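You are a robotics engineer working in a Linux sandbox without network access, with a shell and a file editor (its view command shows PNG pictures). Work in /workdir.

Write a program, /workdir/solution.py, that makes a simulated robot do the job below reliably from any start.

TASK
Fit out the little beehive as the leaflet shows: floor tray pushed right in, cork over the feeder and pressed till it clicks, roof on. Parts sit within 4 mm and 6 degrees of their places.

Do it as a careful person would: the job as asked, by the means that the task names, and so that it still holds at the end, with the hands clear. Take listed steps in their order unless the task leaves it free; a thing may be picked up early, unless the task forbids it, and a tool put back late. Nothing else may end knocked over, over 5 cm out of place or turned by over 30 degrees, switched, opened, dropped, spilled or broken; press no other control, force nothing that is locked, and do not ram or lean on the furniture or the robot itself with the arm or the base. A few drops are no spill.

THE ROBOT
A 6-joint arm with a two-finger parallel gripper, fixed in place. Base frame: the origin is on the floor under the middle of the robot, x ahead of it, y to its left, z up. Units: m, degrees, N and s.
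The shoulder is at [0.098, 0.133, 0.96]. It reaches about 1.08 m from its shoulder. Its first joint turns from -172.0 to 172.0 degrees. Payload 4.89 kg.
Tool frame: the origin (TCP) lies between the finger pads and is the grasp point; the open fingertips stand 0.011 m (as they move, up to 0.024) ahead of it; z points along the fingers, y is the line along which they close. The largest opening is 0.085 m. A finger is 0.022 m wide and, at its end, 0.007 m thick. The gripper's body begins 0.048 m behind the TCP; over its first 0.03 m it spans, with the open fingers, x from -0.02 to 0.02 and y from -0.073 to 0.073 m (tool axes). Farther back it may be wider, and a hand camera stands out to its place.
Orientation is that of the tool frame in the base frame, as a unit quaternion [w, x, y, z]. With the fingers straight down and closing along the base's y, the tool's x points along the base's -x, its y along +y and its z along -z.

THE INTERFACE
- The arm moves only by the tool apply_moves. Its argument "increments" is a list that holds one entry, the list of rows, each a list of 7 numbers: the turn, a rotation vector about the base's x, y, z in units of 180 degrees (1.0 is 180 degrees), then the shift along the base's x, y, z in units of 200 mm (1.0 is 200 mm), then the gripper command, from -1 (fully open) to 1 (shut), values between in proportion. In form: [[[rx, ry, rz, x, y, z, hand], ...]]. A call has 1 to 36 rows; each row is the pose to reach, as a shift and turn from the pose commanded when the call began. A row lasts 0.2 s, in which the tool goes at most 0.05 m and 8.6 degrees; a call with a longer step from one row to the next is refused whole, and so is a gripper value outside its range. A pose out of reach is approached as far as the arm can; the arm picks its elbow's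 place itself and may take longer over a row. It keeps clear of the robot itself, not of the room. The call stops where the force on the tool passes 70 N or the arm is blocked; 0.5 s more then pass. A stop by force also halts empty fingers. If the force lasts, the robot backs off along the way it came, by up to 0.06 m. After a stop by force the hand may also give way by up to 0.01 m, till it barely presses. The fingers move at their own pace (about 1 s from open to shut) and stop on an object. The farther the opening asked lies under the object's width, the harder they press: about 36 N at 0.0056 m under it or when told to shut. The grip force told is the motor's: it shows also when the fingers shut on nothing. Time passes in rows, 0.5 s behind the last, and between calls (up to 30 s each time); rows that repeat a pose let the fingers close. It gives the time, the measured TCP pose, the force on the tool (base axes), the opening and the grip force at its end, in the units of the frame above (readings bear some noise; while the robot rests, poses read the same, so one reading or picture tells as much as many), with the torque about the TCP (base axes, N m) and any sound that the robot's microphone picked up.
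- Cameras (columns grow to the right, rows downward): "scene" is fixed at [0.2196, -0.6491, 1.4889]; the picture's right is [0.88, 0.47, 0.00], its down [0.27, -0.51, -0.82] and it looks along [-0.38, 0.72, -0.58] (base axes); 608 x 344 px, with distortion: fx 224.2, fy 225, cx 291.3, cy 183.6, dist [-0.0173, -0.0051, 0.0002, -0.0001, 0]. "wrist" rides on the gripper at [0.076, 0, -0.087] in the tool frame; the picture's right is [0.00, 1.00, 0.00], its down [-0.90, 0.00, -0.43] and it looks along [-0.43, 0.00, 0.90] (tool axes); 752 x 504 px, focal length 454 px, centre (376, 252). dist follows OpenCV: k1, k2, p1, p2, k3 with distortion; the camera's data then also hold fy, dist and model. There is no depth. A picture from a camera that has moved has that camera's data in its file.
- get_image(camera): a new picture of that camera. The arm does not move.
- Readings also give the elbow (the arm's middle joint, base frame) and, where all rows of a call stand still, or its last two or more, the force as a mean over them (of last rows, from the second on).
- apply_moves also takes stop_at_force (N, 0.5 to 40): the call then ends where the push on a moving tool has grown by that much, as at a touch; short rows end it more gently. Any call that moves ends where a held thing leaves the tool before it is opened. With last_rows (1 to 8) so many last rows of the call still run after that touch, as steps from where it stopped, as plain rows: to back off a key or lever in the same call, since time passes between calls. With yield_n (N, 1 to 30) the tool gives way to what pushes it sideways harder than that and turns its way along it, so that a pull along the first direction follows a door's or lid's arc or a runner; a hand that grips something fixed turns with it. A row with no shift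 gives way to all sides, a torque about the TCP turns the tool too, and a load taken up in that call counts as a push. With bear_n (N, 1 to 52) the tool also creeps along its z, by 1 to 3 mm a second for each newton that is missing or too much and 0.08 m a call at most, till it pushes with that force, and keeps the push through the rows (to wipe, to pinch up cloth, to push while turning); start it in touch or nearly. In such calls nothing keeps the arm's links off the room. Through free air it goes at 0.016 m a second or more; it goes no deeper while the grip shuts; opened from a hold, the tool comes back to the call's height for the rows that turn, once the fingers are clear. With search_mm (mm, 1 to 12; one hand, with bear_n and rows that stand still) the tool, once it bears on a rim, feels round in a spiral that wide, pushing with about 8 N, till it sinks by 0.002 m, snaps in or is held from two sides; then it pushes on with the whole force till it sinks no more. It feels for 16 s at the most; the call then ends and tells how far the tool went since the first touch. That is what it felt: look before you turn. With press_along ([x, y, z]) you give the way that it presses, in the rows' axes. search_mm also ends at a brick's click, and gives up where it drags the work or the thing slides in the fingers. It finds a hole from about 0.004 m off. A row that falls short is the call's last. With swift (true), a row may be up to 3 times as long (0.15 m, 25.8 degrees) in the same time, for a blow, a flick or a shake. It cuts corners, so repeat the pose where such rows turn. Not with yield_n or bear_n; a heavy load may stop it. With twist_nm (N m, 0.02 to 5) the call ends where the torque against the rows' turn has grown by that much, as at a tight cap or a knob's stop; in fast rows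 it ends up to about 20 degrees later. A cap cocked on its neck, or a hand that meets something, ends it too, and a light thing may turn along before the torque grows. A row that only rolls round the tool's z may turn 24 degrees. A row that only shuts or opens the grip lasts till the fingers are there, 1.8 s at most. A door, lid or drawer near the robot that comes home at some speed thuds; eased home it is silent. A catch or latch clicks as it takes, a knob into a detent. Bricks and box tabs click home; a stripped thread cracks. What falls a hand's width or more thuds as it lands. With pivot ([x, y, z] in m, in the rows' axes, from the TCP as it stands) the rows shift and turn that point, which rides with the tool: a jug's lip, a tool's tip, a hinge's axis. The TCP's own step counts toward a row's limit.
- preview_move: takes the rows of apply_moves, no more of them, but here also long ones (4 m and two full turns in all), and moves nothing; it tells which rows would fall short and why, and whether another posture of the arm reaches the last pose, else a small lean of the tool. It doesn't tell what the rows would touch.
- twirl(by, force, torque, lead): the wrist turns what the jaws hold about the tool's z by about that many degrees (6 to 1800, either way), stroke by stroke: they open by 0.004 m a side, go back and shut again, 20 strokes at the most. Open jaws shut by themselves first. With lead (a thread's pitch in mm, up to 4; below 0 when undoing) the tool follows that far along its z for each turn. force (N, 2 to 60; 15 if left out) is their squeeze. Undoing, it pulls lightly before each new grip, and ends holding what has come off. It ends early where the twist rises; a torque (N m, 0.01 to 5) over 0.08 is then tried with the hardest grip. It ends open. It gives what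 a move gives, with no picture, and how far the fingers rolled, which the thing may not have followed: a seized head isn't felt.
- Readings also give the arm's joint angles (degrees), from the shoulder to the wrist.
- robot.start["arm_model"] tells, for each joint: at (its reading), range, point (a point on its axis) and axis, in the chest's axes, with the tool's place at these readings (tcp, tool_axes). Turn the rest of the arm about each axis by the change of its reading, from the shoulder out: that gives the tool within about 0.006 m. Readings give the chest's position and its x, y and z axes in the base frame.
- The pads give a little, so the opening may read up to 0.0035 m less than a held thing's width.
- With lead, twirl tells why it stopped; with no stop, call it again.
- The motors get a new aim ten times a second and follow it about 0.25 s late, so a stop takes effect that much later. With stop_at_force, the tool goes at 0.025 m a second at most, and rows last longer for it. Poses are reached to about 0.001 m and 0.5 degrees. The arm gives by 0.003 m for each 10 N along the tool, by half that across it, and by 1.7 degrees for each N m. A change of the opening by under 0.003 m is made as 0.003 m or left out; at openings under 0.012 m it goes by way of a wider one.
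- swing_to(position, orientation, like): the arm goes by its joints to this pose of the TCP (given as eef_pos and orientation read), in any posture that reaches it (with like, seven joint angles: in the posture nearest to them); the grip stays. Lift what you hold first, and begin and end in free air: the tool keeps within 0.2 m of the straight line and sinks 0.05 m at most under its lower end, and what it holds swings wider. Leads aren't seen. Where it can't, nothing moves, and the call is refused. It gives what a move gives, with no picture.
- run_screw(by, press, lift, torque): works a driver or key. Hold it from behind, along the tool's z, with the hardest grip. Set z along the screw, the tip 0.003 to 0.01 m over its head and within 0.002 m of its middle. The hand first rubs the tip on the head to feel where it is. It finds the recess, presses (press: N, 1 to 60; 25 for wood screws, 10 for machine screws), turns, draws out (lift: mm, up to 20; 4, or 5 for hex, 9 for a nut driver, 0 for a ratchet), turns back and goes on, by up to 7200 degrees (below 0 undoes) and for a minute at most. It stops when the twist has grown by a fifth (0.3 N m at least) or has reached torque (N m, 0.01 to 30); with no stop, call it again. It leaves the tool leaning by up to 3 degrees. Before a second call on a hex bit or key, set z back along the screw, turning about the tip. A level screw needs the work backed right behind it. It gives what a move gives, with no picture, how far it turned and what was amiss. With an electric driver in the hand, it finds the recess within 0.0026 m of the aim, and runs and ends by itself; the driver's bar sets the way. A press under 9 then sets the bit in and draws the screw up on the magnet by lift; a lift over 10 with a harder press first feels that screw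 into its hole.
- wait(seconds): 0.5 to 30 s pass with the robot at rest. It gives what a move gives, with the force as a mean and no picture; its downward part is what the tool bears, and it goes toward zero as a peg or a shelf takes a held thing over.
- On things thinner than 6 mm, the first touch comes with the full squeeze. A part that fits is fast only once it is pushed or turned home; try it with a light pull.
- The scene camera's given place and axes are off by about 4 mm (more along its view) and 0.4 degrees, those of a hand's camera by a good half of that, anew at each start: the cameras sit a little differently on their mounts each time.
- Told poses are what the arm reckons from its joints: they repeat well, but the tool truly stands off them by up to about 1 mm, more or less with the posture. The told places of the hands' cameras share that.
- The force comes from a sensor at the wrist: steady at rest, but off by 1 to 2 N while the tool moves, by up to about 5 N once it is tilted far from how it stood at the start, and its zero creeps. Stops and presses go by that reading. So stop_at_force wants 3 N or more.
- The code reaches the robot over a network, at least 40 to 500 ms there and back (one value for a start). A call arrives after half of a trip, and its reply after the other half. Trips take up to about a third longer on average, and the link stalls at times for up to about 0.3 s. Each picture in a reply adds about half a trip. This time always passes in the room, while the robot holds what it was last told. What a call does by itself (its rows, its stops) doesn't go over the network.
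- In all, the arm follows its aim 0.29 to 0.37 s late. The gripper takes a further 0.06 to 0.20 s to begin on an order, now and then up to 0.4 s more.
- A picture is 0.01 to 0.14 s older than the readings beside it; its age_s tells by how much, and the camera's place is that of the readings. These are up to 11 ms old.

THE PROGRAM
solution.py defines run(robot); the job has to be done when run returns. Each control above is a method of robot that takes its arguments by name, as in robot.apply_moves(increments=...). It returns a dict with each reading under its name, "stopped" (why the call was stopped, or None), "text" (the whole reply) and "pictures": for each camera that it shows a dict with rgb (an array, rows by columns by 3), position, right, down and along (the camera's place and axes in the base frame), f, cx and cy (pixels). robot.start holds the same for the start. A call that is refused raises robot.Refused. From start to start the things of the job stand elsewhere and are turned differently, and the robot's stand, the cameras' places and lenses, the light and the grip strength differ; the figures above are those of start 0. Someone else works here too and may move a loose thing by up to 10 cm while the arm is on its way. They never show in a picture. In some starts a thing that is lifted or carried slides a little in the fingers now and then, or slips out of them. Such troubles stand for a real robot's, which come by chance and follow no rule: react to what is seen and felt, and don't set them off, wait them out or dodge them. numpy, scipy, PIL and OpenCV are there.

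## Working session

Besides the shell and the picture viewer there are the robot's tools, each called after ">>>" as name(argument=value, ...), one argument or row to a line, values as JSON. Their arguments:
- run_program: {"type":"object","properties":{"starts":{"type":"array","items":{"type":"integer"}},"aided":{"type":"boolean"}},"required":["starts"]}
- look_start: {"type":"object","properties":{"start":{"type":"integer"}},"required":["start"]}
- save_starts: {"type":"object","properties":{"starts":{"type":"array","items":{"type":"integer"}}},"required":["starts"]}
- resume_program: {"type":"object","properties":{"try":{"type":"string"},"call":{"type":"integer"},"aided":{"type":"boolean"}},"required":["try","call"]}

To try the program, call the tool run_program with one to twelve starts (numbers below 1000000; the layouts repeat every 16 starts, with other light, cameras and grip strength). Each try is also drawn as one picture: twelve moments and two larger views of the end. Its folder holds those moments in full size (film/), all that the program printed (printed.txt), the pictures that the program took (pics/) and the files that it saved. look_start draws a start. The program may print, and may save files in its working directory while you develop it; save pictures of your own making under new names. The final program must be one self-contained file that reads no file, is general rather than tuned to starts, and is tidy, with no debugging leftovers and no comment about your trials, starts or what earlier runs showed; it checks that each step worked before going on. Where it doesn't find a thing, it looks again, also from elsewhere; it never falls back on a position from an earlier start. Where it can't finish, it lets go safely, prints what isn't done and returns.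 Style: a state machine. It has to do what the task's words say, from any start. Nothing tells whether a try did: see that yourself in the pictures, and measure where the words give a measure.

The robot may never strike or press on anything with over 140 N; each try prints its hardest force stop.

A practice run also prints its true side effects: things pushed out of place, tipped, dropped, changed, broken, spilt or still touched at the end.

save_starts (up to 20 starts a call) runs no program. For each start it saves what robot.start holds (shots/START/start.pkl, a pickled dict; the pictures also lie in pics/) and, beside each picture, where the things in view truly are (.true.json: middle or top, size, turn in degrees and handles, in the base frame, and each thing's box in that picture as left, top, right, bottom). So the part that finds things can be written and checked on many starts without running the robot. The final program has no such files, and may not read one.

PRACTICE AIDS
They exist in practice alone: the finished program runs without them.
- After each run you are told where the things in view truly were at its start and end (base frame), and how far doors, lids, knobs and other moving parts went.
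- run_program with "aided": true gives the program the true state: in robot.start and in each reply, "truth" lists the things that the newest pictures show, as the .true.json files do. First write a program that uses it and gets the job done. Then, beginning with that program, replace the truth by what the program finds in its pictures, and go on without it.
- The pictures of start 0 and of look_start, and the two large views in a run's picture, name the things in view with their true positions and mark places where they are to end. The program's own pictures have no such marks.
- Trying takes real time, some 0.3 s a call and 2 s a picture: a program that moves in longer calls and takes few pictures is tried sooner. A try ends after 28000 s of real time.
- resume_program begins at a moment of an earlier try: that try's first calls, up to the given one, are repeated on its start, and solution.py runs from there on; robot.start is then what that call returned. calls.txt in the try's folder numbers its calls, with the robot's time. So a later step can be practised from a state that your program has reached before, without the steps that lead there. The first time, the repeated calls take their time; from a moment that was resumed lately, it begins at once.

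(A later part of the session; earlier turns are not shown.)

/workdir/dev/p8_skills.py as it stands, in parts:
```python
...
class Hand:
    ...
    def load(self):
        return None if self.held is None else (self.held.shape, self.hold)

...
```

```bash
cd /workdir; cat dev/p9_job.py; cat dev/dbg.py dev/drop2.py tmp/opt.py dev/ed.py dev/lg.sh dev/state.py
```

```text
# ---------------------------------------------------------------- the job

class Fitting:
    """How a part goes down into the hive (mm).

    Its seat, where it comes from, the heights over the seat at which it may catch, the points of it that have to be
    in line and how closely, and how far over the seat it is let go where the fingers can't follow it down.
    """

    def __init__(self, seat, above, catches, points, tolerance, gap=0.0):
        self.seat, self.above, self.catches, self.gap = seat, at_mm(*above), catches, gap
        self.points, self.tolerance = np.array(points) * MM, tolerance * MM

    def stations(self, seat):
        return [self.above @ seat, at_mm(0, 0, max(self.catches) + 5) @ seat, at_mm(0, 0, self.gap) @ seat]

    def heights(self):
        """Heights over the seat for the way down, close together where the part could catch."""
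        heights, end = [max(self.catches) + 5.0], self.gap or -3.5
        while heights[-1] > end:
            step = 1.2 if any(-2 < heights[-1] - c < 6 for c in (*self.catches, 0)) else 4
            heights.append(max(heights[-1] - step, end))
        return heights + heights[-1:]


FITTINGS = {
    "gate": Fitting(at_mm(ENTRANCE, -68.3, FLOOR) @ turn(X, 0.8), (0, -14, 48), (40,), [(-30, 0, 0), (30, 0, 0)], 0.35),
    "excluder": Fitting(at_mm(GROOVE, 0, FLOOR), (0, 0, 132), (120, 113.5, 101), [(0, -55, 0), (0, 55, 0)], 0.35),
    "feeder": Fitting(at_mm(FEEDER_BAY, 0, FLOOR), (0, 0, 132), (120, 113.5, 101), [(0, -55, 0), (0, 55, 0)], 0.5),
    **{f"frame {i + 1}": Fitting(at_mm(x, 0, LEDGE - 92), (0, 0, 121), (109, 17, 10.5, 6), [(0, -61, 92), (0, 61, 92)], 0.4, 4.5)
       for i, x in enumerate(FRAME_SLOTS[::-1])},
    "crown board": Fitting(at_mm(0, 0, BOARD_REST), (0, 0, 20), (6,), [(-115, 0, 0), (115, 0, 0)], 0.45),
    "cork": Fitting(at_mm(FEED_HOLE, 0, BOARD_REST), (0, 0, 25), (6,), [(0, 0, 0)], 0.4),
    "roof": Fitting(at_mm(0, 0, 129), (0, 0, 45), (17,), [(-120, 0, 0), (120, 0, 0)], 0.55)}
TRAY_HOME, TRAY_LET_GO, TRAY_OUTSIDE = at_mm(-23.5, 0, 8), at_mm(-93, 0, 10), at_mm(-239, 0, 10.5)
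NUDGES = [(0, 0), (0, 0), (0.7, 0.4), (-0.7, -0.4), (0.7, -0.8), (-0.7, 0.8)]
TRAY_NUDGES = [(0, 0), (0, -2.2), (0, 2.5), (1, -1), (-1, 1)]


class Job(Hand):
    """The leaflet's steps. Each state's method tells whether its step is done, and is entered anew until it is."""

    def __init__(self, robot):
        super().__init__(robot)
        self.things = self.scene.things
        self.hive, self.tray, self.gate, self.cork = (self.things[name] for name in ("hive", "floor tray", "gate", "cork"))

    def survey(self):
        scene, mount, views = self.scene, self.arm.mount, []
        for stations in (SURVEY, SECOND_SURVEY):
            views += self.sweep(stations)
            if scene.hue is None:
                scene.hue = table_hue(views)
                line_up(mount, views)
                calibrate(mount, views, [])
            for thing in self.things.values():
                if thing.name == "rack":
                    large = [t for t in self.things.values() if t.pose is not None and t.shape.radius > 0.08 and t.holder is None]
                    for t, T in zip(large, calibrate(mount, views, [t.body for t in large])):
                        scene.place(t, T)
                if thing.pose is None and thing.holder is None and (T := scene.seek(thing, views)) is not None:
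                    scene.place(thing, T)
            missing = [t.name for t in self.things.values() if t.pose is None and t.grasps]
            if not missing:
                scene.table = TableMap(views, scene.hue, scene.bodies())
                return True
        raise Trouble(f"not to be seen: {', '.join(missing)}")

    # the hive's place

    def fits(self, thing, grasp, stations, H, but=(), spare=0.0):
        """Whether the thing, held so, can go through these poses in the frame H of the hive."""
        way = [T @ grasp.pose for a, b in zip(stations, stations[1:]) for T in straight(H @ a, H @ b, 0.02)]
        if not self.arm.kinematics.reaches(way + [way[-1] @ shift(z=-0.04)]):
            return False
        seated = [t for t in self.scene.contents(self.hive) if t is not thing]
        outside = self.scene.bodies(thing, self.hive, *seated, *but)
        inside = [(HIVE, H)] + [(t.shape, H @ t.seat) for t in seated]
        return bool((self.scene.room(way, grasp.loosened, outside, (thing.shape, inv(grasp.pose))) > SNUG + (spare, spare, 0)).all()
                    and (self.scene.room(way, grasp.loosened, inside) > SNUG).all())

    def pushes(self, H, spare=0.0):
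        """Tool poses, in the tray's frame, with which the shut fingers can push it home."""
        bodies = self.scene.bodies(self.tray, self.hive) + [(HIVE, H)]
        for lean, roll in itertools.product((50, 42, 58), (180, 90, -90, 0)):
            ahead = 11 * np.cos(np.radians(lean)) if roll in (0, 180) else 7 * np.cos(np.radians(lean))
            P = at_mm(-105 - ahead, 0, 9) @ pointing(0, lean, roll) @ shift(z=-tip_ahead(0))
            way = straight(H @ at_mm(-12, 0, 0) @ TRAY_LET_GO @ P @ shift(z=-0.04), H @ TRAY_LET_GO @ P)
            if (self.scene.room(way + straight(way[-1], H @ TRAY_HOME @ P), 0.0, bodies) > SNUG + (0, spare, 0)).all():
                yield P

    def suits(self, H, spare):
        """Whether the hive, standing at H, leaves room to put in the tray and the gate, as far as they aren't in."""
        tray, gate, fitting = self.tray, self.gate, FITTINGS["gate"]
        return ((tray.holder is self.hive
                 or any(self.fits(tray, g, [TRAY_OUTSIDE, TRAY_LET_GO], H, spare=spare) for g in tray.grasps if g.cost < 0.1)
                 and next(self.pushes(H, spare), None) is not None)
                and any(self.fits(gate, g, fitting.stations(fitting.seat), H, [tray], spare)
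                        for g in gate.grasps if g.cost < 0.15 and g.pose[2, 0] < 0))

    def place_for_hive(self):
        """The nearest pose for the hive that suits, stands clear of the rest and leaves the low parts within reach."""
        hive, scene = self.hive, self.scene
        x, y, yaw = *hive.pose[:2, 3], yaw_of(hive.pose)
        others = scene.bodies(hive, *scene.contents(hive))
        low = np.array([move(t.pose, t.grasps[0].pose[:3, 3]) for t in self.things.values()
                        if t.grasps and t.holder is None and t.shape.high[2] < 0.08]) * (1, 1, 0) + (0, 0, TABLE + 0.022)
        cells = scene.free_cells(0.02, others, 0.08)[0]
        places = np.array([(*cell[:2], yaw + angle) for cell in cells for angle in range(-180, 180, 15)]).reshape(-1, 3)
        reach = np.linalg.norm(places[:, :2] - self.arm.kinematics.shoulder[:2], axis=1)
        cost = np.hypot(places[:, 0] - x, places[:, 1] - y) / 0.1 + np.abs(places[:, 2] - yaw) / 120 + np.abs(reach - 0.65) / 0.15
        for H in planars(places[np.argsort(cost)]):
            if (scene.is_free(HIVE, H, others) and HIVE.depth(move(inv(H), low)).min() > 0.06 and self.suits(H, 0.012)
                    and self.choose(hive, hive.pose, hive.grasps, lambda g: self.can_leave(hive, g, H))):
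                return H
        raise Trouble("there is no place for the hive")

    def make_room(self):
        """Stands the hive where its tray slot and its front are free, and measures it and the camera's mount there."""
        hive = self.hive
        if not self.suits(hive.pose, 0.004):
            H = self.place_for_hive()
            note("hive to", H, hive.pose)
            if not self.pick(hive, hive.grasps, lambda g: self.can_leave(hive, g, H)):
                return False
            self.set_down(H)
            self.release(self.grasp.opening)
            self.scene.place(hive, H)
        views = self.views_of(hive, 0.3, 3)
        if not self.verify(hive, views):
            return False
        self.scene.place(hive, calibrate(self.arm.mount, views, [hive.body])[0])
        note("mount", self.arm.mount.error * np.r_[[1000] * 3, [57.3] * 3], hive.pose)
        return self.suits(hive.pose, 0.0)

    def tool_for(self, station):
        """The tool's pose with which the thing in the hand stands at this pose in the hive's frame."""
        return self.hive.pose @ station @ inv(self.hold)

    def offset(self, seat, T):
        """Where the pose T lies from a seat in the hive."""
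        return inv(seat) @ inv(self.hive.pose) @ T

    def sight_of_hive(self, tool):
        """How many of the hive's edge points that show from here past the load fix its place, in the weaker direction."""
        k = self.view.seen_from(tool).visible(*self.hive.body, self.in_sight(tool, self.hive))
        return np.sum(1 - np.abs(HIVE.tangents[k, :2]), 0).min()

    def peek(self, tool):
        """Measures the hive from a place beside this pose, where the load doesn't hide it."""
        bodies, best = self.scene.bodies(self.held), (25, None)
        for radius, rise in itertools.product((0.05, 0.09, 0.14, 0.2), (0.003, 0.04)):
            for T in (shift(x, y, rise) @ tool for x, y in circle(0, 0, radius, 12)):
                if self.scene.room([T], self.arm.opening, bodies, self.load).min() > 0.01:
                    worth = min(self.sight_of_hive(T), 120) / (1 + 4 * radius + self.scene.hazard(T, self.load) / 3)
                    best = max(best, (worth, T), key=lambda b: b[0])
        if best[1] is not None:
            self.travel(best[1])
            self.check_load()
            if not self.refit(self.hive, [self.view]):
                raise Trouble("the hive isn't where it was")

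    def hover(self, station):
        """Brings what is held to a pose by the hive, and makes sure there of the hive; tells whether the grasp has held."""
        grasp, blind = self.grasp, self.sight_of_hive(self.tool_for(station)) < 45
        note("sight", self.sight_of_hive(self.tool_for(station)))
        if blind and self.held is not self.tray:
            self.peek(self.tool_for(station))
        for _ in range(3):
            if self.grasp is grasp and np.dot(apart(self.arm.aim, self.tool_for(station)), (1, MM)) > 3 * MM:
                self.travel(self.tool_for(station))
            self.check_load()
            if self.grasp is not grasp:
                return False
            if not self.refit(self.hive, [self.view], sigmas=(0.5, 0.5, 0.3, 0.03, 0.03, 0.3) if blind else None) and not blind:
                raise Trouble("the hive isn't where it was")
            if np.dot(apart(self.arm.aim, self.tool_for(station)), (1, MM)) < 12 * MM:
                return True
        raise Trouble(f"the {self.held.name} can't be brought in line")

    # the floor tray

    def insert_tray(self):
        tray, hive = self.tray, self.hive
        if self.held is None and not self.suits(hive.pose, 0.0):
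            self.make_room()
        self.take(tray, lambda g: self.fits(tray, g, [TRAY_OUTSIDE, TRAY_LET_GO], hive.pose))
        for nudge in TRAY_NUDGES:
            aside = at_mm(0, *nudge)
            if not self.hover(at_mm(-6, 0, 0) @ TRAY_OUTSIDE):
                return False
            outside = self.tool_for(aside @ TRAY_OUTSIDE)
            self.go([outside], speed=0.03)
            self.arm.settle(outside, move(self.hold, [(0.105, 0, 0), (-0.1, 0, 0)]), 0.7 * MM, (1, 1, 0.5))
            tray.haunts.append(hive.pose @ at_mm(0, 0, -2) @ TRAY_LET_GO)
            self.feel(self.tool_for(aside @ TRAY_LET_GO), 0.02)
            note("tray in", self.offset(TRAY_LET_GO, self.arm.tool @ self.hold))
            if self.offset(TRAY_LET_GO, self.arm.tool @ self.hold)[0, 3] > -4 * MM:
                self.release(self.grasp.loosened)
                tray.holder, tray.seat = hive, inv(hive.pose) @ tray.pose
                return True
            self.go([outside], speed=0.04)
        raise Trouble("the floor tray doesn't go into its slot")

    def push_tray(self):
        tray, hive = self.tray, self.hive
        P = next(self.pushes(hive.pose), None)
        if P is None:
            raise Trouble("there is no room to push the floor tray")
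        start = at_mm(tray.seat[0, 3] / MM - 8, 0, 11) @ P
        self.travel(hive.pose @ start @ shift(z=-0.04))
        self.arm.open_to(0)
        if not self.verify(hive, [self.look()]):
            return False
        self.go([hive.pose @ start], speed=0.06)
        self.feel(hive.pose @ at_mm(3, 0, 3) @ TRAY_HOME @ P, 0.012)
        felt = self.offset(TRAY_HOME, self.arm.tool @ inv(P))[0, 3]
        back = shift(*(-0.012 * hive.pose[:3, 0])) @ self.arm.aim
        self.go([back, back @ shift(z=-0.07)], speed=0.06)
        self.arm.open_to(WIDEST)
        tray.seat = shift(min(felt, 0)) @ TRAY_HOME
        self.verify(hive, [self.look()])
        seen = self.refit(tray, [self.view], sigmas=(6, 1, 1, 0.3, 0.3, 0.5))
        note("tray home", felt, seen, self.offset(TRAY_HOME, tray.pose))
        return (self.offset(TRAY_HOME, tray.pose)[0, 3] if seen else felt) > -1.5 * MM

    # the gate

    def insert_gate(self):
        gate, fitting = self.gate, FITTINGS["gate"]

        def usable(grasp):
            return self.fits(gate, grasp, fitting.stations(fitting.seat), self.hive.pose)

        if self.held is None and not self.suits(self.hive.pose, 0.0):
            self.make_room()
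        self.take(gate, usable)
        return self.lower(gate, fitting, fitting.seat)

    # the parts that go in from above

    def insert(self, name):
        thing, fitting = self.things[name], FITTINGS[name]
        base = self.things["crown board"].seat @ inv(FITTINGS["crown board"].seat) if thing is self.cork else UPRIGHT

        def seat_for(grasp):
            seats = sorted((base @ fitting.seat @ T for T in thing.turns), key=lambda S: self.effort(self.hive.pose @ S @ grasp.pose))
            return next((S for S in seats if self.fits(thing, grasp, fitting.stations(S), self.hive.pose)), None)

        self.take(thing, lambda g: seat_for(g) is not None)
        self.arm.clicked &= thing is not self.cork
        return self.lower(thing, fitting, seat_for(self.grasp))

    def effort(self, tool):
        """How far the joints have to turn to this pose."""
        now, then = self.arm.kinematics.joints([self.arm.aim, tool])
        return np.nan_to_num(np.abs(then - now).max(), nan=360)

    def lower(self, thing, fitting, seat):
        """Lowers the thing in the hand to its seat, slowly where it could catch, lets go and checks how it sits."""
        for nudge in NUDGES:
            if not self.hover(fitting.above @ seat):
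                return False
            thing.haunts.append(self.hive.pose @ seat)
            way = [self.tool_for(at_mm(*nudge, h) @ seat) for h in fitting.heights()]
            self.go(way[:1], speed=0.05)
            self.arm.settle(way[0], move(self.hold, fitting.points), fitting.tolerance)
            self.arm.run(way[1:], stop_at_force=4)
            self.check_hold()
            note("lowered", thing, self.offset(seat, self.arm.tool @ self.hold))
            if self.offset(seat, self.arm.tool @ self.hold)[2, 3] < (fitting.gap + 2.5) * MM:
                self.release(self.grasp.loosened)
                return self.sits(thing, seat)
            self.go([way[0], self.tool_for(fitting.above @ seat)], speed=0.05)
        raise Trouble(f"the {thing.name} doesn't go in")

    def sits(self, thing, seat):
        """Whether the part is seen in its seat."""
        hive = self.hive
        thing.holder, thing.seat = hive, seat
        self.scene.place(hive, hive.pose)
        views = self.views_of(thing, 0.3) if thing.shape.radius > 0.1 else [self.look()]
        self.refit(hive, views)
        seen = self.refit(thing, views, sigmas=(1.5, 1.5, 1.5, 0.5, 0.5, 1))
        distance, angle = apart(hive.pose @ seat, thing.pose)
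        note("sits", thing, seen, self.offset(seat, thing.pose))
        if seen and distance < 3.5 * MM and (angle < 4.5 or thing is self.cork):
            thing.seat = inv(hive.pose) @ thing.pose if thing.shape in (BOARD, CORK) else seat
            return True
        thing.holder, thing.lost = None, not seen
        return False

    def press_cork(self):
        hive, cork = self.hive, self.cork
        top = shift(*cork.seat[:2, 3], BOARD_REST * MM + 18 * MM)
        P = min((top @ pointing(0, 0, roll) @ shift(z=-tip_ahead(0)) for roll in range(0, 360, 30)), key=lambda T: self.effort(hive.pose @ T))
        self.travel(hive.pose @ at_mm(0, 0, 50) @ P)
        if not self.verify(hive, [self.look()]):
            return False
        self.arm.open_to(0)
        self.go([hive.pose @ at_mm(0, 0, 12) @ P], speed=0.05)
        for force in (22, 34):
            self.feel(hive.pose @ at_mm(0, 0, -16) @ P, 0.005, force)
            note("press", force, self.offset(P, self.arm.tool), self.arm.force)
            if self.arm.clicked:
                break
        self.go([hive.pose @ at_mm(0, 0, 80) @ P], speed=0.06)
        self.arm.open_to(WIDEST)
        self.verify(hive, self.views_of(hive, 0.3, 2))
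        return self.arm.clicked

    def inspect(self):
        """Looks the hive over from three sides; what shows of its parts has to be in place."""
        hive, views = self.hive, self.views_of(self.hive, 0.3, 3)
        if not self.verify(hive, views):
            return False
        for part in (self.tray, self.gate, self.things["roof"]):
            if self.refit(part, views, sigmas=(2, 2, 2, 1, 1, 1)):
                distance, angle = apart(hive.pose @ part.seat, part.pose)
                note("inspect", part, self.offset(part.seat, part.pose))
                if distance > 4 * MM or angle > 6:
                    raise Trouble(f"the {part.name} isn't in its place")
        return True

    # troubles

    def recover(self):
        """Brings the hand out of touch, and lets go of what it holds where that is safe."""
        rise = 0.01 if self.held is not None else 0.12
        self.arm.follow([self.scene.raised(self.arm.aim, min(self.arm.aim[2, 3] + rise, TABLE + 0.35))], speed=0.04)
        try:
            if self.held is not None:
                self.put_back()
        except Trouble:
            if self.held is not None:
                self.arm.follow([shift(z=-0.4) @ self.arm.aim], speed=0.02, stop_at_force=4)
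                self.release(self.grasp.opening)

    def resume(self):
        """After a trouble, finds what was lost and makes sure of the hive before the step is taken again."""
        if self.scene.table is not None:
            for thing in self.things.values():
                if thing.lost:
                    self.find(thing)
            self.verify(self.hive, self.views_of(self.hive, 0.3, 2))

    def leave_off(self):
        """Takes the hand up out of the way."""
        self.arm.follow([self.scene.raised(self.arm.aim, TABLE + 0.35)], speed=0.1)


STATES = [("look over the table", Job.survey), ("make room round the hive", Job.make_room),
          ("put the floor tray in", Job.insert_tray), ("push the floor tray home", Job.push_tray),
          ("put the gate in", Job.insert_gate),
          *[(f"put the {name} in", functools.partial(Job.insert, name=name)) for name in list(FITTINGS)[1:-1]],
          ("press the cork till it clicks", Job.press_cork), ("put the roof on", functools.partial(Job.insert, name="roof")),
          ("check the hive", Job.inspect)]
TRIES = 7


def run(robot):
    job, state, tries, troubled = Job(robot), 0, 0, False
    while state < len(STATES) and tries < TRIES:
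        task, enter = STATES[state]
        note("STATE", task)
        try:
            if troubled:
                job.resume()
            done, troubled = enter(job), False
        except (Trouble, robot.Refused) as trouble:
            print(f"While trying to {task}: {trouble}.")
            note("TROUBLE", trouble)
            job.recover()
            done, troubled = False, True
        state, tries = (state + 1, 0) if done else (state, tries + 1)
    job.leave_off()
    left = [task for task, _ in STATES[state:]]
    print(f"Not done: {'; '.join(left)}." if left else "The hive is fitted out.")

import pickle, time
np.set_printoptions(precision=3,suppress=True,linewidth=200)
_n=[0]; _A=[None]; _calls=[0]; LOUD=[True]; _log=open('log.txt','w')
def _fmt(a):
    if isinstance(a,Thing): return a.name
    if isinstance(a,np.ndarray) and a.shape==(4,4):
        return '[%s|%s]'%(' '.join('%.1f'%x for x in a[:3,3]*1000),' '.join('%.1f'%x for x in np.degrees(rotvec(a))))
    if isinstance(a,(float,np.floating)): return '%.4g'%a
    return str(a)
def note(*a):
    if a[0]=='refit': a=(a[0],a[1],inv(a[1].pose)@a[2])+a[3:]
    if a[0]=='hold': a=a[:2]+a[3:]
    print('#%d v%d t%.0f'%(_calls[0],_n[0]-1,_A[0].reply.get('time',0) if _A[0] else 0),*map(_fmt,a),file=_log,flush=True)
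def _picture(self):
    o=self.robot.get_image(camera="wrist"); P=o['pictures']['wrist']; _calls[0]+=1
    J=globals().get('_J')
    st=None if J is None else dict(poses={n:t.pose for n,t in J.things.items()},held=J.held and J.held.name,hold=J.hold)
    pickle.dump(dict(pic={k:v for k,v in P.items()},truth=o.get('truth'),p=self.tool[:3,3],R=self.tool[:3,:3],opening=self.opening,q=self.reply['joint angles'],mount=self.mount.error.copy(),state=st),open(f'v_{_n[0]:03d}.pkl','wb'))
    v=View(P,self.tool,self.opening,self.mount); v.n=_n[0]; v.truth=o.get('truth'); _n[0]+=1
    return v
Arm.picture=_picture
_read=Arm.read
def _rd(self,reply):
    _A[0]=self; r=_read(self,reply); _calls[0]+=1
    extra={k:v for k,v in reply.items() if k not in('time','eef_pos','orientation','force','moment','opening','gripper_force','joint angles','elbow','chest position','chest axes','stopped','text','pictures','truth','arm_model') and v is not None}
    extra={k:v for k,v in extra.items() if not k.startswith(('mean','joints allow','stopped'))}
    st=reply.get('stopped') or ''
    if extra or (st and 'changed by as much' not in st): note('   reply',st[:150],np.array(reply['force']),extra or '')
    print(_calls[0]-1,reply.get('text'),file=_txt,flush=True)
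    return r
_txt=open('replies.txt','w')
Arm.read=_rd

_init=Job.__init__
def _ji(self,robot):
    global _J
    _init(self,robot); _J=self
Job.__init__=_ji

DROPS={'feeder','frame 1','frame 2','frame 3','frame 4'}; SKIP=()
_follow=Arm.follow; _armed=[None]; _rng=[None]
def _fl(self,way,speed=0.2,**o):
    J=_J
    if J.held is not None and J.held.name==_armed[0] and speed==0.14 and len(way)>12:
        _armed[0]=None; k=max(2,int(len(way)*_rng[0].uniform(0.1,1))); _follow(self,way[:k],speed,**o)
        self.open_to(min(J.grasp.width+0.014,WIDEST)); self.run([self.aim]*3); self.open_to(0.0)
        note('DROP',J.held.name.replace(' ','_'),_n[0],_n[0]+4,self.tool@J.hold); return None
    return _follow(self,way,speed,**o)
Arm.follow=_fl
def run(robot):
    job=Job(robot); _rng[0]=np.random.default_rng(int(abs(robot.start['eef_pos'][0])*1e7)%100000+SEED); res=[]
    for task,enter in STATES:
        if any(s in task for s in SKIP): continue
        _armed[0]=next((n for n in DROPS if task.startswith(f'put the {n} ')),None); troubled=done=False; armed=_armed[0]
        for tries in range(4):
            note('STATE',task)
            try:
                if troubled: job.resume()
                done,troubled=enter(job),False
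            except (Trouble,robot.Refused) as e:
                note('TROUBLE',e); last=str(e)[:60]; job.recover(); troubled=True
            if done: break
        if armed or not done: res.append(f'{armed or task}:{tries if done else "FAIL "+(last if troubled else "")}')
        note('RESULT',task,done,tries)
        if armed and not done: job.things[armed].given_up=1
        if job.held: job.recover()
    job.leave_off(); print(*res,sep='; ')
SEED=0
SKIP=('tray','gate','excluder','crown','cork','roof','check')
_res=Job.resume
def _r2(self):
    for t in self.things.values():
        if t.lost and getattr(t,'given_up',0): t.lost=False
    _res(self)
Job.resume=_r2
def sub(f,a,b):
    f='/workdir/dev/'+f; s=open(f).read(); assert a in s,(f,a); assert s.count(a)==1,(f,a,s.count(a)); open(f,'w').write(s.replace(a,b))
def between(f,a,b,new):
    f='/workdir/dev/'+f; s=open(f).read(); i=s.index(a); j=s.index(b,i) if b else len(s); open(f,'w').write(s[:i]+new+s[j:])
#!/bin/bash
# lg.sh RUNPATTERN FROM [TO] : log excerpt
for R in /workdir/runs/$1*; do echo "== $(basename $R)"; sed -n "/${2:-STATE}/,${3:+/$3/}${3:+p}$([ -z "$3" ] && echo '$p')" $R/log.txt | grep -v "settle\|refit hive\|near 0.[5-9]\|grasp " | cut -c1-150; done
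# restore(run,n): a Job with the believed state at picture n of a run (offline)
exec(open('/workdir/dev/show.py').read().split("if __name__")[0])
import time
NS=lambda r:10 if int(r[:3])>21 else 8
def note(*a): pass
class FakeRobot:
    start=ld('/workdir/shots/0/start.pkl')
def restore(r,n):
    J=Job(FakeRobot()); V=oldviews(r,J.arm.mount,range(NS(r))); J.sweep=lambda s:V if s is SURVEY else []; J.view=V[-1]
    v=load(r,n); J.arm.mount.error=v.mount.error; v.mount=J.arm.mount
    st0=load(r,NS(r)).d['state']; J.scene.hue=table_hue(V)
    for k,T in st0['poses'].items(): J.things[k].pose=T
    J.scene.table=TableMap(V,J.scene.hue,J.scene.bodies())
    st=v.d['state']
    for k,T in st['poses'].items(): J.things[k].pose=T
    J.held=J.things[st['held']] if st['held'] else None; J.hold=st['hold']; J.arm.aim=J.arm.tool=v.tool; J.arm.opening=v.opening; J.view=v
    return J
```

```bash
cd /workdir; sed -n '/^13[3-9] /,/^144 /p' runs/025_start52/replies.txt | cut -c1-420 | head -120; grep -n "^#13[0-9]\|^#14[0-5]" runs/025_start52/log.txt | cut -c1-330
```

```text
133 time: 362.5
eef_pos: [0.802, 0.0284, 0.821]
orientation: [-0.06, 0.853, 0.459, 0.242]
force: [-0.5, -0.3, 0.2]
mean force: [-0.41, -0.22, 0.13]
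moment: [0.06, -0.02, 0.01]
opening: 0.0101
gripper_force: 30.3
joint angles: [-16.1, 40.0, 0.0, 95.6, 151.8, 65.8, 110.8]
elbow: [0.324, -0.069, 1.285]
joints allow a turn about the tool's z of: [60.0, -280.0]
chest position: [0.0, -0.0, 0.96]
chest axes: [[1.0, 0.0, 0.0], [0.0, 1.0, 0.0], [0.0, 0.0, 1.0]]
134 time: 365.3
eef_pos: [0.8142, 0.0285, 0.8547]
orientation: [-0.06, 0.853, 0.459, 0.242]
force: [-0.3, 0.2, -1.1]
moment: [0.05, -0.06, -0.01]
opening: 0.0101
gripper_force: 30.0
joint angles: [-15.8, 38.2, 0.0, 92.5, 147.0, 65.9, 111.2]
elbow: [0.3151, -0.0649, 1.2938]
joints allow a turn about the tool's z of: [60.0, -280.0]
chest position: [0.0, -0.0, 0.96]
chest axes: [[1.0, 0.0, 0.0], [0.0, 1.0, 0.0], [0.0, 0.0, 1.0]]
136 time: 378.4
eef_pos: [0.439, 0.42, 0.9089]
orientation: [0.523, 0.71, -0.391, 0.264]
force: [-0.9, -0.8, -0.6]
moment: [0.02, -0.04, 0.08]
opening: 0.0101
gripper_force: 29.4
joint angles: [49.0, 52.9, 0.0, 57.9, 43.8, 126.7, -48.6]
elbow: [0.277, 0.261, 1.216]
joints allow a turn about the tool's z of: [220.0, -120.0]
chest position: [0.0, -0.0, 0.96]
chest axes: [[1.0, 0.0001, 0.0], [-0.0001, 1.0, 0.0], [0.0, 0.0, 1.0]]
137 time: 381.4
eef_pos: [0.3537, 0.5127, 0.8484]
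orientation: [0.678, 0.693, 0.172, 0.177]
force: [-1.5, -0.8, 0.2]
moment: [0.16, 0.04, 0.24]
opening: 0.0101
gripper_force: 29.7
joint angles: [65.9, 65.3, 0.0, 52.9, 29.9, 142.6, -90.7]
elbow: [0.2109, 0.3549, 1.1383]
joints allow a turn about the tool's z of: [260.0, -80.0]
chest position: [0.0, -0.0, 0.96]
chest axes: [[1.0, 0.0, 0.0], [0.0, 1.0, 0.0], [0.0, 0.0, 1.0]]
138 time: 384.3
eef_pos: [0.3537, 0.5132, 0.8351]
orientation: [0.679, 0.691, 0.173, 0.175]
force: [-1.4, -1.1, 0.9]
moment: [0.05, 0.01, 0.25]
opening: 0.0101
gripper_force: 29.9
joint angles: [65.9, 66.6, 0.0, 52.4, 30.5, 142.6, -90.8]
elbow: [0.2128, 0.3589, 1.129]
joints allow a turn about the tool's z of: [260.0, -80.0]
chest position: [0.0, -0.0, 0.96]
chest axes: [[1.0, 0.0, 0.0], [0.0, 1.0, 0.0], [0.0, 0.0, 1.0]]
stopped in row 10: the force on the tool changed by as much as was asked; the commanded pose now lies on the row's line, as far along as the tool got
139 time: 385.7
eef_pos: [0.3529, 0.5129, 0.8352]
orientation: [0.679, 0.691, 0.173, 0.175]
force: [-1.3, -1.2, -0.3]
mean force: [-1.33, -1.1, -0.04]
moment: [0.03, -0.01, 0.23]
opening: 0.0361
gripper_force: 0.1
joint angles: [65.9, 66.5, 0.0, 52.7, 30.6, 142.6, -90.8]
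elbow: [0.213, 0.359, 1.1301]
joints allow a turn about the tool's z of: [260.0, -80.0]
chest position: [0.0, -0.0, 0.96]
chest axes: [[1.0, 0.0, 0.0], [0.0, 1.0, 0.0], [0.0, 0.0, 1.0]]
140 time: 388.1
eef_pos: [0.3103, 0.5922, 0.8362]
orientation: [0.679, 0.691, 0.173, 0.175]
force: [-1.3, -1.6, -0.2]
moment: [0.04, -0.01, 0.26]
opening: 0.0361
gripper_force: 0.0
joint angles: [71.1, 81.1, 0.0, 21.5, 14.0, 137.5, -90.6]
elbow: [0.19, 0.3991, 1.0258]
joints allow a turn about the tool's z of: [260.0, 0.0]
chest position: [0.0, -0.0, 0.96]
chest axes: [[1.0, 0.0, 0.0], [0.0, 1.0, 0.0], [0.0, 0.0, 1.0]]
141 time: 389.8
eef_pos: [0.3097, 0.5899, 0.8913]
orientation: [0.678, 0.692, 0.174, 0.176]
force: [-1.8, -1.2, -0.5]
moment: [0.0, -0.03, 0.31]
opening: 0.0361
gripper_force: 0.0
joint angles: [71.0, 76.5, 0.0, 23.0, 10.9, 137.5, -90.7]
elbow: [0.1883, 0.393, 1.0599]
out of reach, approached as far as the arm can: row 2 (row 2: the arm would meet the robot's body; short by 0.005 m and 0.0 degrees)
joints allow a turn about the tool's z of: [130.0, 0.0]
chest position: [0.0, -0.0, 0.96]
chest axes: [[1.0, 0.0, 0.0], [0.0, 1.0, 0.0], [0.0, 0.0, 1.0]]
142 time: 392.9
eef_pos: [0.2874, 0.5777, 0.8229]
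orientation: [0.677, 0.674, -0.036, 0.294]
force: [5.7, 9.8, 13.5]
mean force: [-6.0, -5.53, -18.12]
moment: [1.35, 0.39, -0.66]
opening: 0.0171
gripper_force: 0.2
joint angles: [70.4, 93.9, 0.0, 0.3, -2.3, 129.9, -59.3]
elbow: [0.1961, 0.4021, 0.931]
joints allow a turn about the tool's z of: [70.0, -110.0]
the wrist leant on something, up to 582 N
chest position: [0.0002, 0.0022, 0.96]
chest axes: [[1.0, -0.0008, -0.0001], [0.0008, 1.0, -0.0024], [0.0001, 0.0024, 1.0]]
hardest press of base, trunk or arm so far: 500 N
stops so far: 1, the hardest at 475 N
stopped in row 1: the force on the tool passed its limit at 475 N (the readings are from after the stop); the commanded pose is now the measured one
144 time: 394.0
97:#130 v46 t356 refit frame 1 [-1.3 -0.4 0.0|-0.1 -0.8 3.7] 0.6081 264
98:#131 v46 t358 settle 0 [0.02  0.214 0.099]
99:#132 v47 t358 near 0.6018 186
100:#134 v47 t362 grip frame 1 0.0101 30.3 [-0.41 -0.22  0.13]
101:#134 v47 t362 draw out [12.3 0.0 33.6|0.0 0.0 0.0]
102:#136 v48 t365 hold frame 1 0.4045 114 [0.0 0.3 0.1|-0.1 0.1 -0.0]
103:#136 v48 t365 slid frame 1 0.6093 105 [1.0 0.3 -1.6|-0.9 1.9 -0.5]
104:#136 v48 t365 lay frame 1 [310.0 470.0 740.0|0.0 0.0 120.0] [310.0 470.0 740.0|0.0 0.0 120.0]
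105:#142 v48 t390    reply  [-1.8 -1.2 -0.5] {'out of reach, approached as far as the arm can': "row 2 (row 2: the arm would meet the robot's body; short by 0.005 m and 0.0 degrees)"}
106:#143 v48 t393    reply stopped in row 1: the force on the tool passed its limit at 475 N (the readings are from after the stop); the commanded pose is now the measured one [ 5.7  9.8 13.5] {'the wrist leant on something, up to 582 N': '', 'hardest press of base, trunk or arm so far': '500 N', 'stops so far': '1, the hardest 
107:#144 v49 t393 TROUBLE there is no free way
108:#145 v49 t394    reply stopped in row 1: the force on the tool passed its limit at 188 N (the readings are from after the stop); the commanded pose is now the measured one [-18.8   8.6 -30.2] {'hardest press of base, trunk or arm so far': '500 N', 'stops so far': '2, the hardest at 475 N'}
109:#145 v49 t394 STATE put the frame 1 in
```

```bash
cd /workdir; cat dev/p3_view.py; python3 - <<'E'
import pickle
s=pickle.load(open('shots/0/start.pkl','rb'))
print(s['arm_model']); print(s.keys())
E
```

```text
# ---------------------------------------------------------------- pictures and edge fitting

class Mount:
    """How the hand camera truly sits, as a correction to its told place, and how firmly that is known."""

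    def __init__(self):
        self.error = np.zeros(6)
        self.firmness = np.diag(1 / spread((3, 3, 3, 0.25, 0.25, 0.25)) ** 2)


class View:
    """A picture of the hand camera."""

    def __init__(self, picture, tool, opening, mount):
        self.rgb, self.tool, self.opening, self.mount = picture["rgb"], tool, opening, mount
        axes = np.array([picture["right"], picture["down"], picture["along"]], float).T
        u, _, vt = np.linalg.svd(axes)
        self.told = pose(picture["position"], u @ vt)
        self.f = np.array([picture["f"], picture.get("fy", picture["f"])])
        self.centre = np.array([picture["cx"], picture["cy"]]) - 0.5
        self.dist = np.array(picture.get("dist", np.zeros(5)), float)
        self.size = np.array(self.rgb.shape[1::-1])
        self.smooth = cv2.GaussianBlur(np.sqrt(self.rgb.astype(np.float32) + 8) * 16, (0, 0), 0.7)
        self.hand, self.shades = self._hand_mask(), {}

    @property
    def camera(self):
        return self.told @ twist(self.mount.error)

    def slopes(self):
        """The blurred picture's gradients: rows, columns, colours, (right, down)."""
        return np.stack(np.gradient(cv2.GaussianBlur(self.smooth, (0, 0), 2.0), axis=(1, 0)), -1)

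    def seen_from(self, tool):
        """The same camera with the tool at another pose, to tell what would be in sight from there."""
        view = copy.copy(self)
        view.told, view.tool = tool @ inv(self.tool) @ self.told, tool
        return view

    def _hand_mask(self):
        mask = np.zeros(self.rgb.shape[:2], np.uint8)
        for corners in finger_outlines(self.opening):
            uv = self.project(move(self.tool, corners))[0]
            cv2.fillConvexPoly(mask, cv2.convexHull(uv.astype(np.int32)), 1)
        return cv2.dilate(mask, np.ones((9, 9), np.uint8)) > 0

    def project(self, points, border=3):
        """Pixels of points in the base frame, and whether they lie in the picture."""
        q = move(inv(self.camera), points)
        xy = q[..., :2] / np.maximum(q[..., 2:], 0.005)
        ahead = q[..., 2] > 0.02
        if self.dist.any():
            k1, k2, p1, p2, k3 = self.dist
            x, y = xy[..., 0], xy[..., 1]
            r = np.minimum(x * x + y * y, 2.0)
            xy = xy * (1 + r * (k1 + r * (k2 + r * k3)))[..., None] + np.stack(
                [2 * p1 * x * y + p2 * (r + 2 * x * x), p1 * (r + 2 * y * y) + 2 * p2 * x * y], -1)
        uv = xy * self.f + self.centre
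        return uv, ahead & (uv > border).all(-1) & (uv < self.size - 1 - border).all(-1)

    def pixels(self, points):
        """Rows and columns of points, and whether the camera can see them past the fingers."""
        uv, inside = self.project(points)
        col = np.clip(uv[..., 0] + 0.5, 0, self.size[0] - 1).astype(int)
        row = np.clip(uv[..., 1] + 0.5, 0, self.size[1] - 1).astype(int)
        return row, col, inside & ~self.hand[row, col]

    def rays(self, step):
        """Directions, in the base frame, through the middles of squares of so many pixels; of depth one."""
        uv = np.stack(np.meshgrid(*(np.arange(n // step) * step + (step - 1) / 2 for n in self.size)), -1)
        K = np.array([[self.f[0], 0, self.centre[0]], [0, self.f[1], self.centre[1]], [0, 0, 1]])
        xy = cv2.undistortPoints(uv.reshape(-1, 1, 2), K, self.dist).reshape(uv.shape)
        return np.insert(xy, 2, 1, axis=2) @ self.camera[:3, :3].T

    def unhidden(self, points, things):
        clear = np.ones(len(points), bool)
        for shape, T in things:
            back = inv(T)
            clear &= ~shape.hides(move(back, points), move(back, self.camera[:3, 3]))
        return clear

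    def visible(self, shape, T, others=(), past_hand=False):
        """Indices of the shape's edge points that show in this picture."""
        sight = move(inv(T), self.camera[:3, 3]) - shape.points
        distance = np.linalg.norm(sight, axis=1)
        sight /= distance[:, None]
        a, b = np.sum(sight * shape.left, 1), np.sum(sight * shape.right, 1)
        narrower = np.minimum(a * shape.widths[:, 0], b * shape.widths[:, 1]) * self.f[0] / distance
        points = move(T, shape.points)
        seen = self.project(points)[1] if past_hand else self.pixels(points)[2]
        seen &= (a * b < 0) | shape.sharp & (np.minimum(a, b) > 0.05) & (narrower > 2.5)
        k = np.flatnonzero(seen & (np.abs(np.sum(sight * shape.tangents, 1)) < 0.999))
        lifted = move(T, shape.points[k] + 0.2 * MM * (shape.left[k] + shape.right[k]))
        return k[self.unhidden(lifted, [(shape, T), *others])]

    def edge_hits(self, shape, T, k, reach):
        """For edge points: their pixels, normals, the offsets to the likeliest picture edge, and the trust in it.

        An edge is trusted as far as one of its sides is plain.
        """
        uv = self.project(move(T, shape.points[k]))[0]
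        along = self.project(move(T, shape.points[k] + 0.2 * MM * shape.tangents[k]))[0] - uv
        along /= np.linalg.norm(along, axis=1, keepdims=True) + 1e-9
        normal = np.stack([-along[:, 1], along[:, 0]], 1)
        steps = np.arange(-np.ceil(reach) - 6, np.ceil(reach) + 6.1, 0.5)
        spots = uv[:, None] + steps[None, :, None] * normal[:, None]
        profile = 0
        for side in (-2, -1, 0, 1, 2):
            at = (spots + side * along[:, None]).astype(np.float32)
            profile = profile + cv2.remap(self.smooth, at[..., 0], at[..., 1], cv2.INTER_LINEAR) / 5
        slope = np.linalg.norm(profile[:, 2:] - profile[:, :-2], axis=2)
        before, peak, after = slope[:, 10:-12], slope[:, 11:-11], slope[:, 12:-10]
        offsets = steps[12:-12] + 0.25 * (before - after) / np.minimum(before - 2 * peak + after, -1e-6)
        busy = cv2.blur(slope, (7, 1))
        plain = 1 / (1 + (np.minimum(busy[:, 3:-19], busy[:, 19:-3]) / 7) ** 2)
        is_peak = (peak >= before) & (peak > after) & (peak > 3.5)
        merit = np.where(is_peak, np.sqrt(np.minimum(peak, 40)) * plain * np.exp(-(offsets / reach) ** 2), 0)
        best = np.arange(len(k)), merit.argmax(1)
        return uv, normal, offsets[best], (merit[best] > 0.5) * plain[best]

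    def equations(self, shape, T, k, reach):
        """Weighted least-squares rows that draw the edges onto the picture's: by the thing's twist, by the mount's."""
        _, normal, offset, trust = self.edge_hits(shape, T, k, reach)
        p = shape.points[k]
        to_camera = inv(self.camera) @ T
        q = move(to_camera, p)
        n = normal * self.f / q[:, 2:]
        pull = np.c_[n, -np.sum(n * q[:, :2], 1) / q[:, 2]]
        local = pull @ to_camera[:3, :3]
        weight = np.sqrt(trust / (1 + (offset / (0.25 * reach)) ** 2))
        by_thing = np.c_[local, np.cross(p, local)] * weight[:, None]
        by_mount = -np.c_[pull, np.cross(q, pull)] * weight[:, None]
        return by_thing, by_mount, offset * weight


ON_TABLE = (50, 50, 0.02, 0.01, 0.01, 30)
FREE = (20, 20, 20, 20, 20, 20)


def spread(sigmas):
    """A pose's uncertainty, from mm and degrees to m and radians."""
    return np.array(sigmas, float) * np.r_[[MM] * 3, [np.pi / 180] * 3]


def fit(views, shape, T, sigmas=ON_TABLE, others=(), reaches=(6, 4, 3, 2, 2, 1.5, 1.5), pivot=np.eye(4), prior=None):
    """Draws the pose T onto the pictures' edges; sigmas tell how far it may stray from the prior, in the pivot's axes."""
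    carry = np.kron(np.eye(2), pivot[:3, :3])
    carry[:3, 3:] = np.cross(pivot[:3, 3], np.eye(3)).T @ pivot[:3, :3]
    prior = T if prior is None else prior
    stiff = np.diag(1 / spread(sigmas) ** 2)
    for i, reach in enumerate(reaches):
        if i % 3 == 0:
            seen = [(v, k) for v in views for k in [v.visible(shape, T, others)] if len(k)]
        off = inv(prior @ pivot) @ T @ pivot
        H, g = stiff.copy(), -stiff @ np.r_[off[:3, 3], rotvec(off)]
        for view, k in seen:
            J, _, r = view.equations(shape, T, k, reach)
            J = J @ carry
            H += J.T @ J
            g += J.T @ r
        T = T @ pivot @ twist(np.linalg.solve(H, g)) @ inv(pivot)
    return twist(np.r_[T[:3, 3], rotvec(T)])


def edge_match(views, shape, T, others=()):
    """The share of the shape's visible edge points that lie on a picture edge, and their number."""
    good = total = 0
    for view in views:
        k = view.visible(shape, T, others)
        if len(k):
            _, _, offset, trust = view.edge_hits(shape, T, k, 2.0)
            good += np.sum(trust * np.exp(-(offset / 1.1) ** 2))
            total += len(k)
    return good / max(total, 1), total


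def search(views, shape, T, sigmas, others=(), pivot=np.eye(4), keep=5):
    """Fits from the pose T and from the likeliest poses round it; gives the best fit's pose, match and edge count."""
    count = 2500 if keep else 1
    draws = np.random.default_rng(0).normal(size=(count, 6)) * np.linspace(0.15, 1, count)[:, None] ** 0.5
    steps = np.tile(np.eye(4), (len(draws), 1, 1))
    steps[:, :3, 3], turns = np.split(draws * spread(sigmas), 2, axis=1)
    steps[:, :3, :3] = Rotation.from_rotvec(turns).as_matrix()
    poses, scores = T @ pivot @ steps @ inv(pivot), np.zeros(len(draws))
    for view in views:
        k = view.visible(shape, T, others)
        if len(k):
            k = k[::1 + len(k) // 200]
            normals = view.edge_hits(shape, T, k, 1)[1]
            row, col, seen = view.pixels(shape.points[k] @ poses[:, :3, :3].transpose(0, 2, 1) + poses[:, None, :3, 3])
            across = np.linalg.norm(np.sum(view.slopes[row, col] * normals[:, None], -1), axis=-1)
            scores += np.sum(np.sqrt(np.minimum(across, 12)) * seen, 1)
    starts, corners = [T], shape.cage[::1 + len(shape.cage) // 12]
    for start in poses[np.argsort(-scores)[:60]]:
        if len(starts) <= keep and all(np.abs(move(start, corners) - move(s, corners)).max() > 2.5 * MM for s in starts):
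            starts.append(start)
    fits = [fit(views, shape, start, sigmas, others, (8, 5, 4, 3, 2, 2, 1.5, 1.5), pivot, T) for start in starts]
    found = [(F, *edge_match(views, shape, F, others)) for F in fits]
    return max(found, key=lambda f: f[1] * f[2] ** 0.3 * (1.03 if f is found[0] else 1))


def calibrate(mount, views, things):
    """Fits the camera's mount to the open finger pads and to things (shape, pose) on the table; gives their poses."""
    pads, things = pad_shape(views[0].opening), [(shape, levelled(T)) for shape, T in things]
    stiff, prior = np.tile(1 / spread(ON_TABLE) ** 2, 1 + len(things)), mount.error
    for reach in (4, 3, 3, 2, 2, 1.5, 1.5, 1.5):
        H, g = np.diag(stiff), np.zeros(len(stiff))
        H[:6, :6], g[:6] = mount.firmness, mount.firmness @ (prior - mount.error)
        for view in views:
            for i, (shape, T) in enumerate(things):
                k = view.visible(shape, T, things[:i] + things[i + 1:])
                if len(k):
                    by_thing, by_mount, r = view.equations(shape, T, k, reach)
                    J, at = np.c_[by_mount, by_thing], np.r_[0:6, 6 + 6 * i:12 + 6 * i]
                    H[np.ix_(at, at)] += J.T @ J
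                    g[at] += J.T @ r
            _, J, r = view.equations(pads, view.tool, view.visible(pads, view.tool, past_hand=True), reach + 1)
            H[:6, :6] += J.T @ J / len(views)
            g[:6] += J.T @ r / len(views)
        step = np.linalg.solve(H, g).reshape(-1, 6)
        mount.error = mount.error + step[0]
        things = [(shape, T @ twist(s)) for (shape, T), s in zip(things, step[1:])]
    mount.firmness = np.linalg.inv(np.linalg.inv(H)[:6, :6])
    return [T for _, T in things]


def line_up(mount, views):
    """A first guess of the mount: the shift that puts the finger pads' edges on the strongest edges in the pictures."""
    view, pads = views[0], pad_shape(views[0].opening)
    mean = cv2.GaussianBlur(np.mean([v.smooth.mean(-1) for v in views], 0), (0, 0), 1.5)
    slopes = np.stack(np.gradient(mean)[::-1], -1)
    k = view.visible(pads, view.tool, past_hand=True)
    normals, points = view.edge_hits(pads, view.tool, k, 1)[1], move(view.tool, pads.points[k])
    shifts = np.array(list(itertools.product(np.arange(-6, 6.1, 0.5) * MM, repeat=3)))
    uv = view.project(points - (shifts @ view.camera[:3, :3].T)[:, None])[0]
    col, row = np.clip(uv + 0.5, 0, view.size - 1).astype(int).transpose(2, 0, 1)
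    mount.error = mount.error + np.r_[shifts[np.sqrt(np.abs(np.sum(slopes[row, col] * normals, -1))).sum(1).argmax()], 0, 0, 0]
{'at': [-16.13, 8.76, 0.0, 84.73, 93.48, 90.0, -16.17], 'range': [[-170.0, 170.0], [-95.0, 112.0], [0.0, 0.0], [2.0, 164.0], [-66.0, 273.0], [-170.0, 170.0], [-175.0, 175.0]], 'point': [[0.06, 0.0, 0.0], [0.0983, 0.1326, 0.0], [0.0983, 0.1326, 0.0], [0.1241, -0.0113, 0.42], [0.5, -0.1199, 0.3961], [0.5353, 0.0021, 0.3961], [0.6313, -0.0257, 0.2961]], 'axis': [[0.0, 0.0, 1.0], [0.2777, 0.9607, 0.0], [0.0, 0.0, 0.0], [0.2777, 0.9607, 0.0], [-0.2777, -0.9607, 0.0], [-0.9607, 0.2777, 0.0003], [-0.0003, 0.0001, -1.0]], 'slides': [False, False, False, False, False, False, False], 'tcp': [0.6313, -0.0257, 0.1541], 'tool_axes': [[-1.0, -0.0007, 0.0003], [-0.0007, 1.0, 0.0001], [-0.0003, 0.0001, -1.0]]}
dict_keys(['stopped', 'text', 'time', 'eef_pos', 'orientation', 'force', 'moment', 'opening', 'gripper_force', 'joint angles', 'elbow', 'chest position', 'chest axes', 'pictures', 'arm_model'])
```

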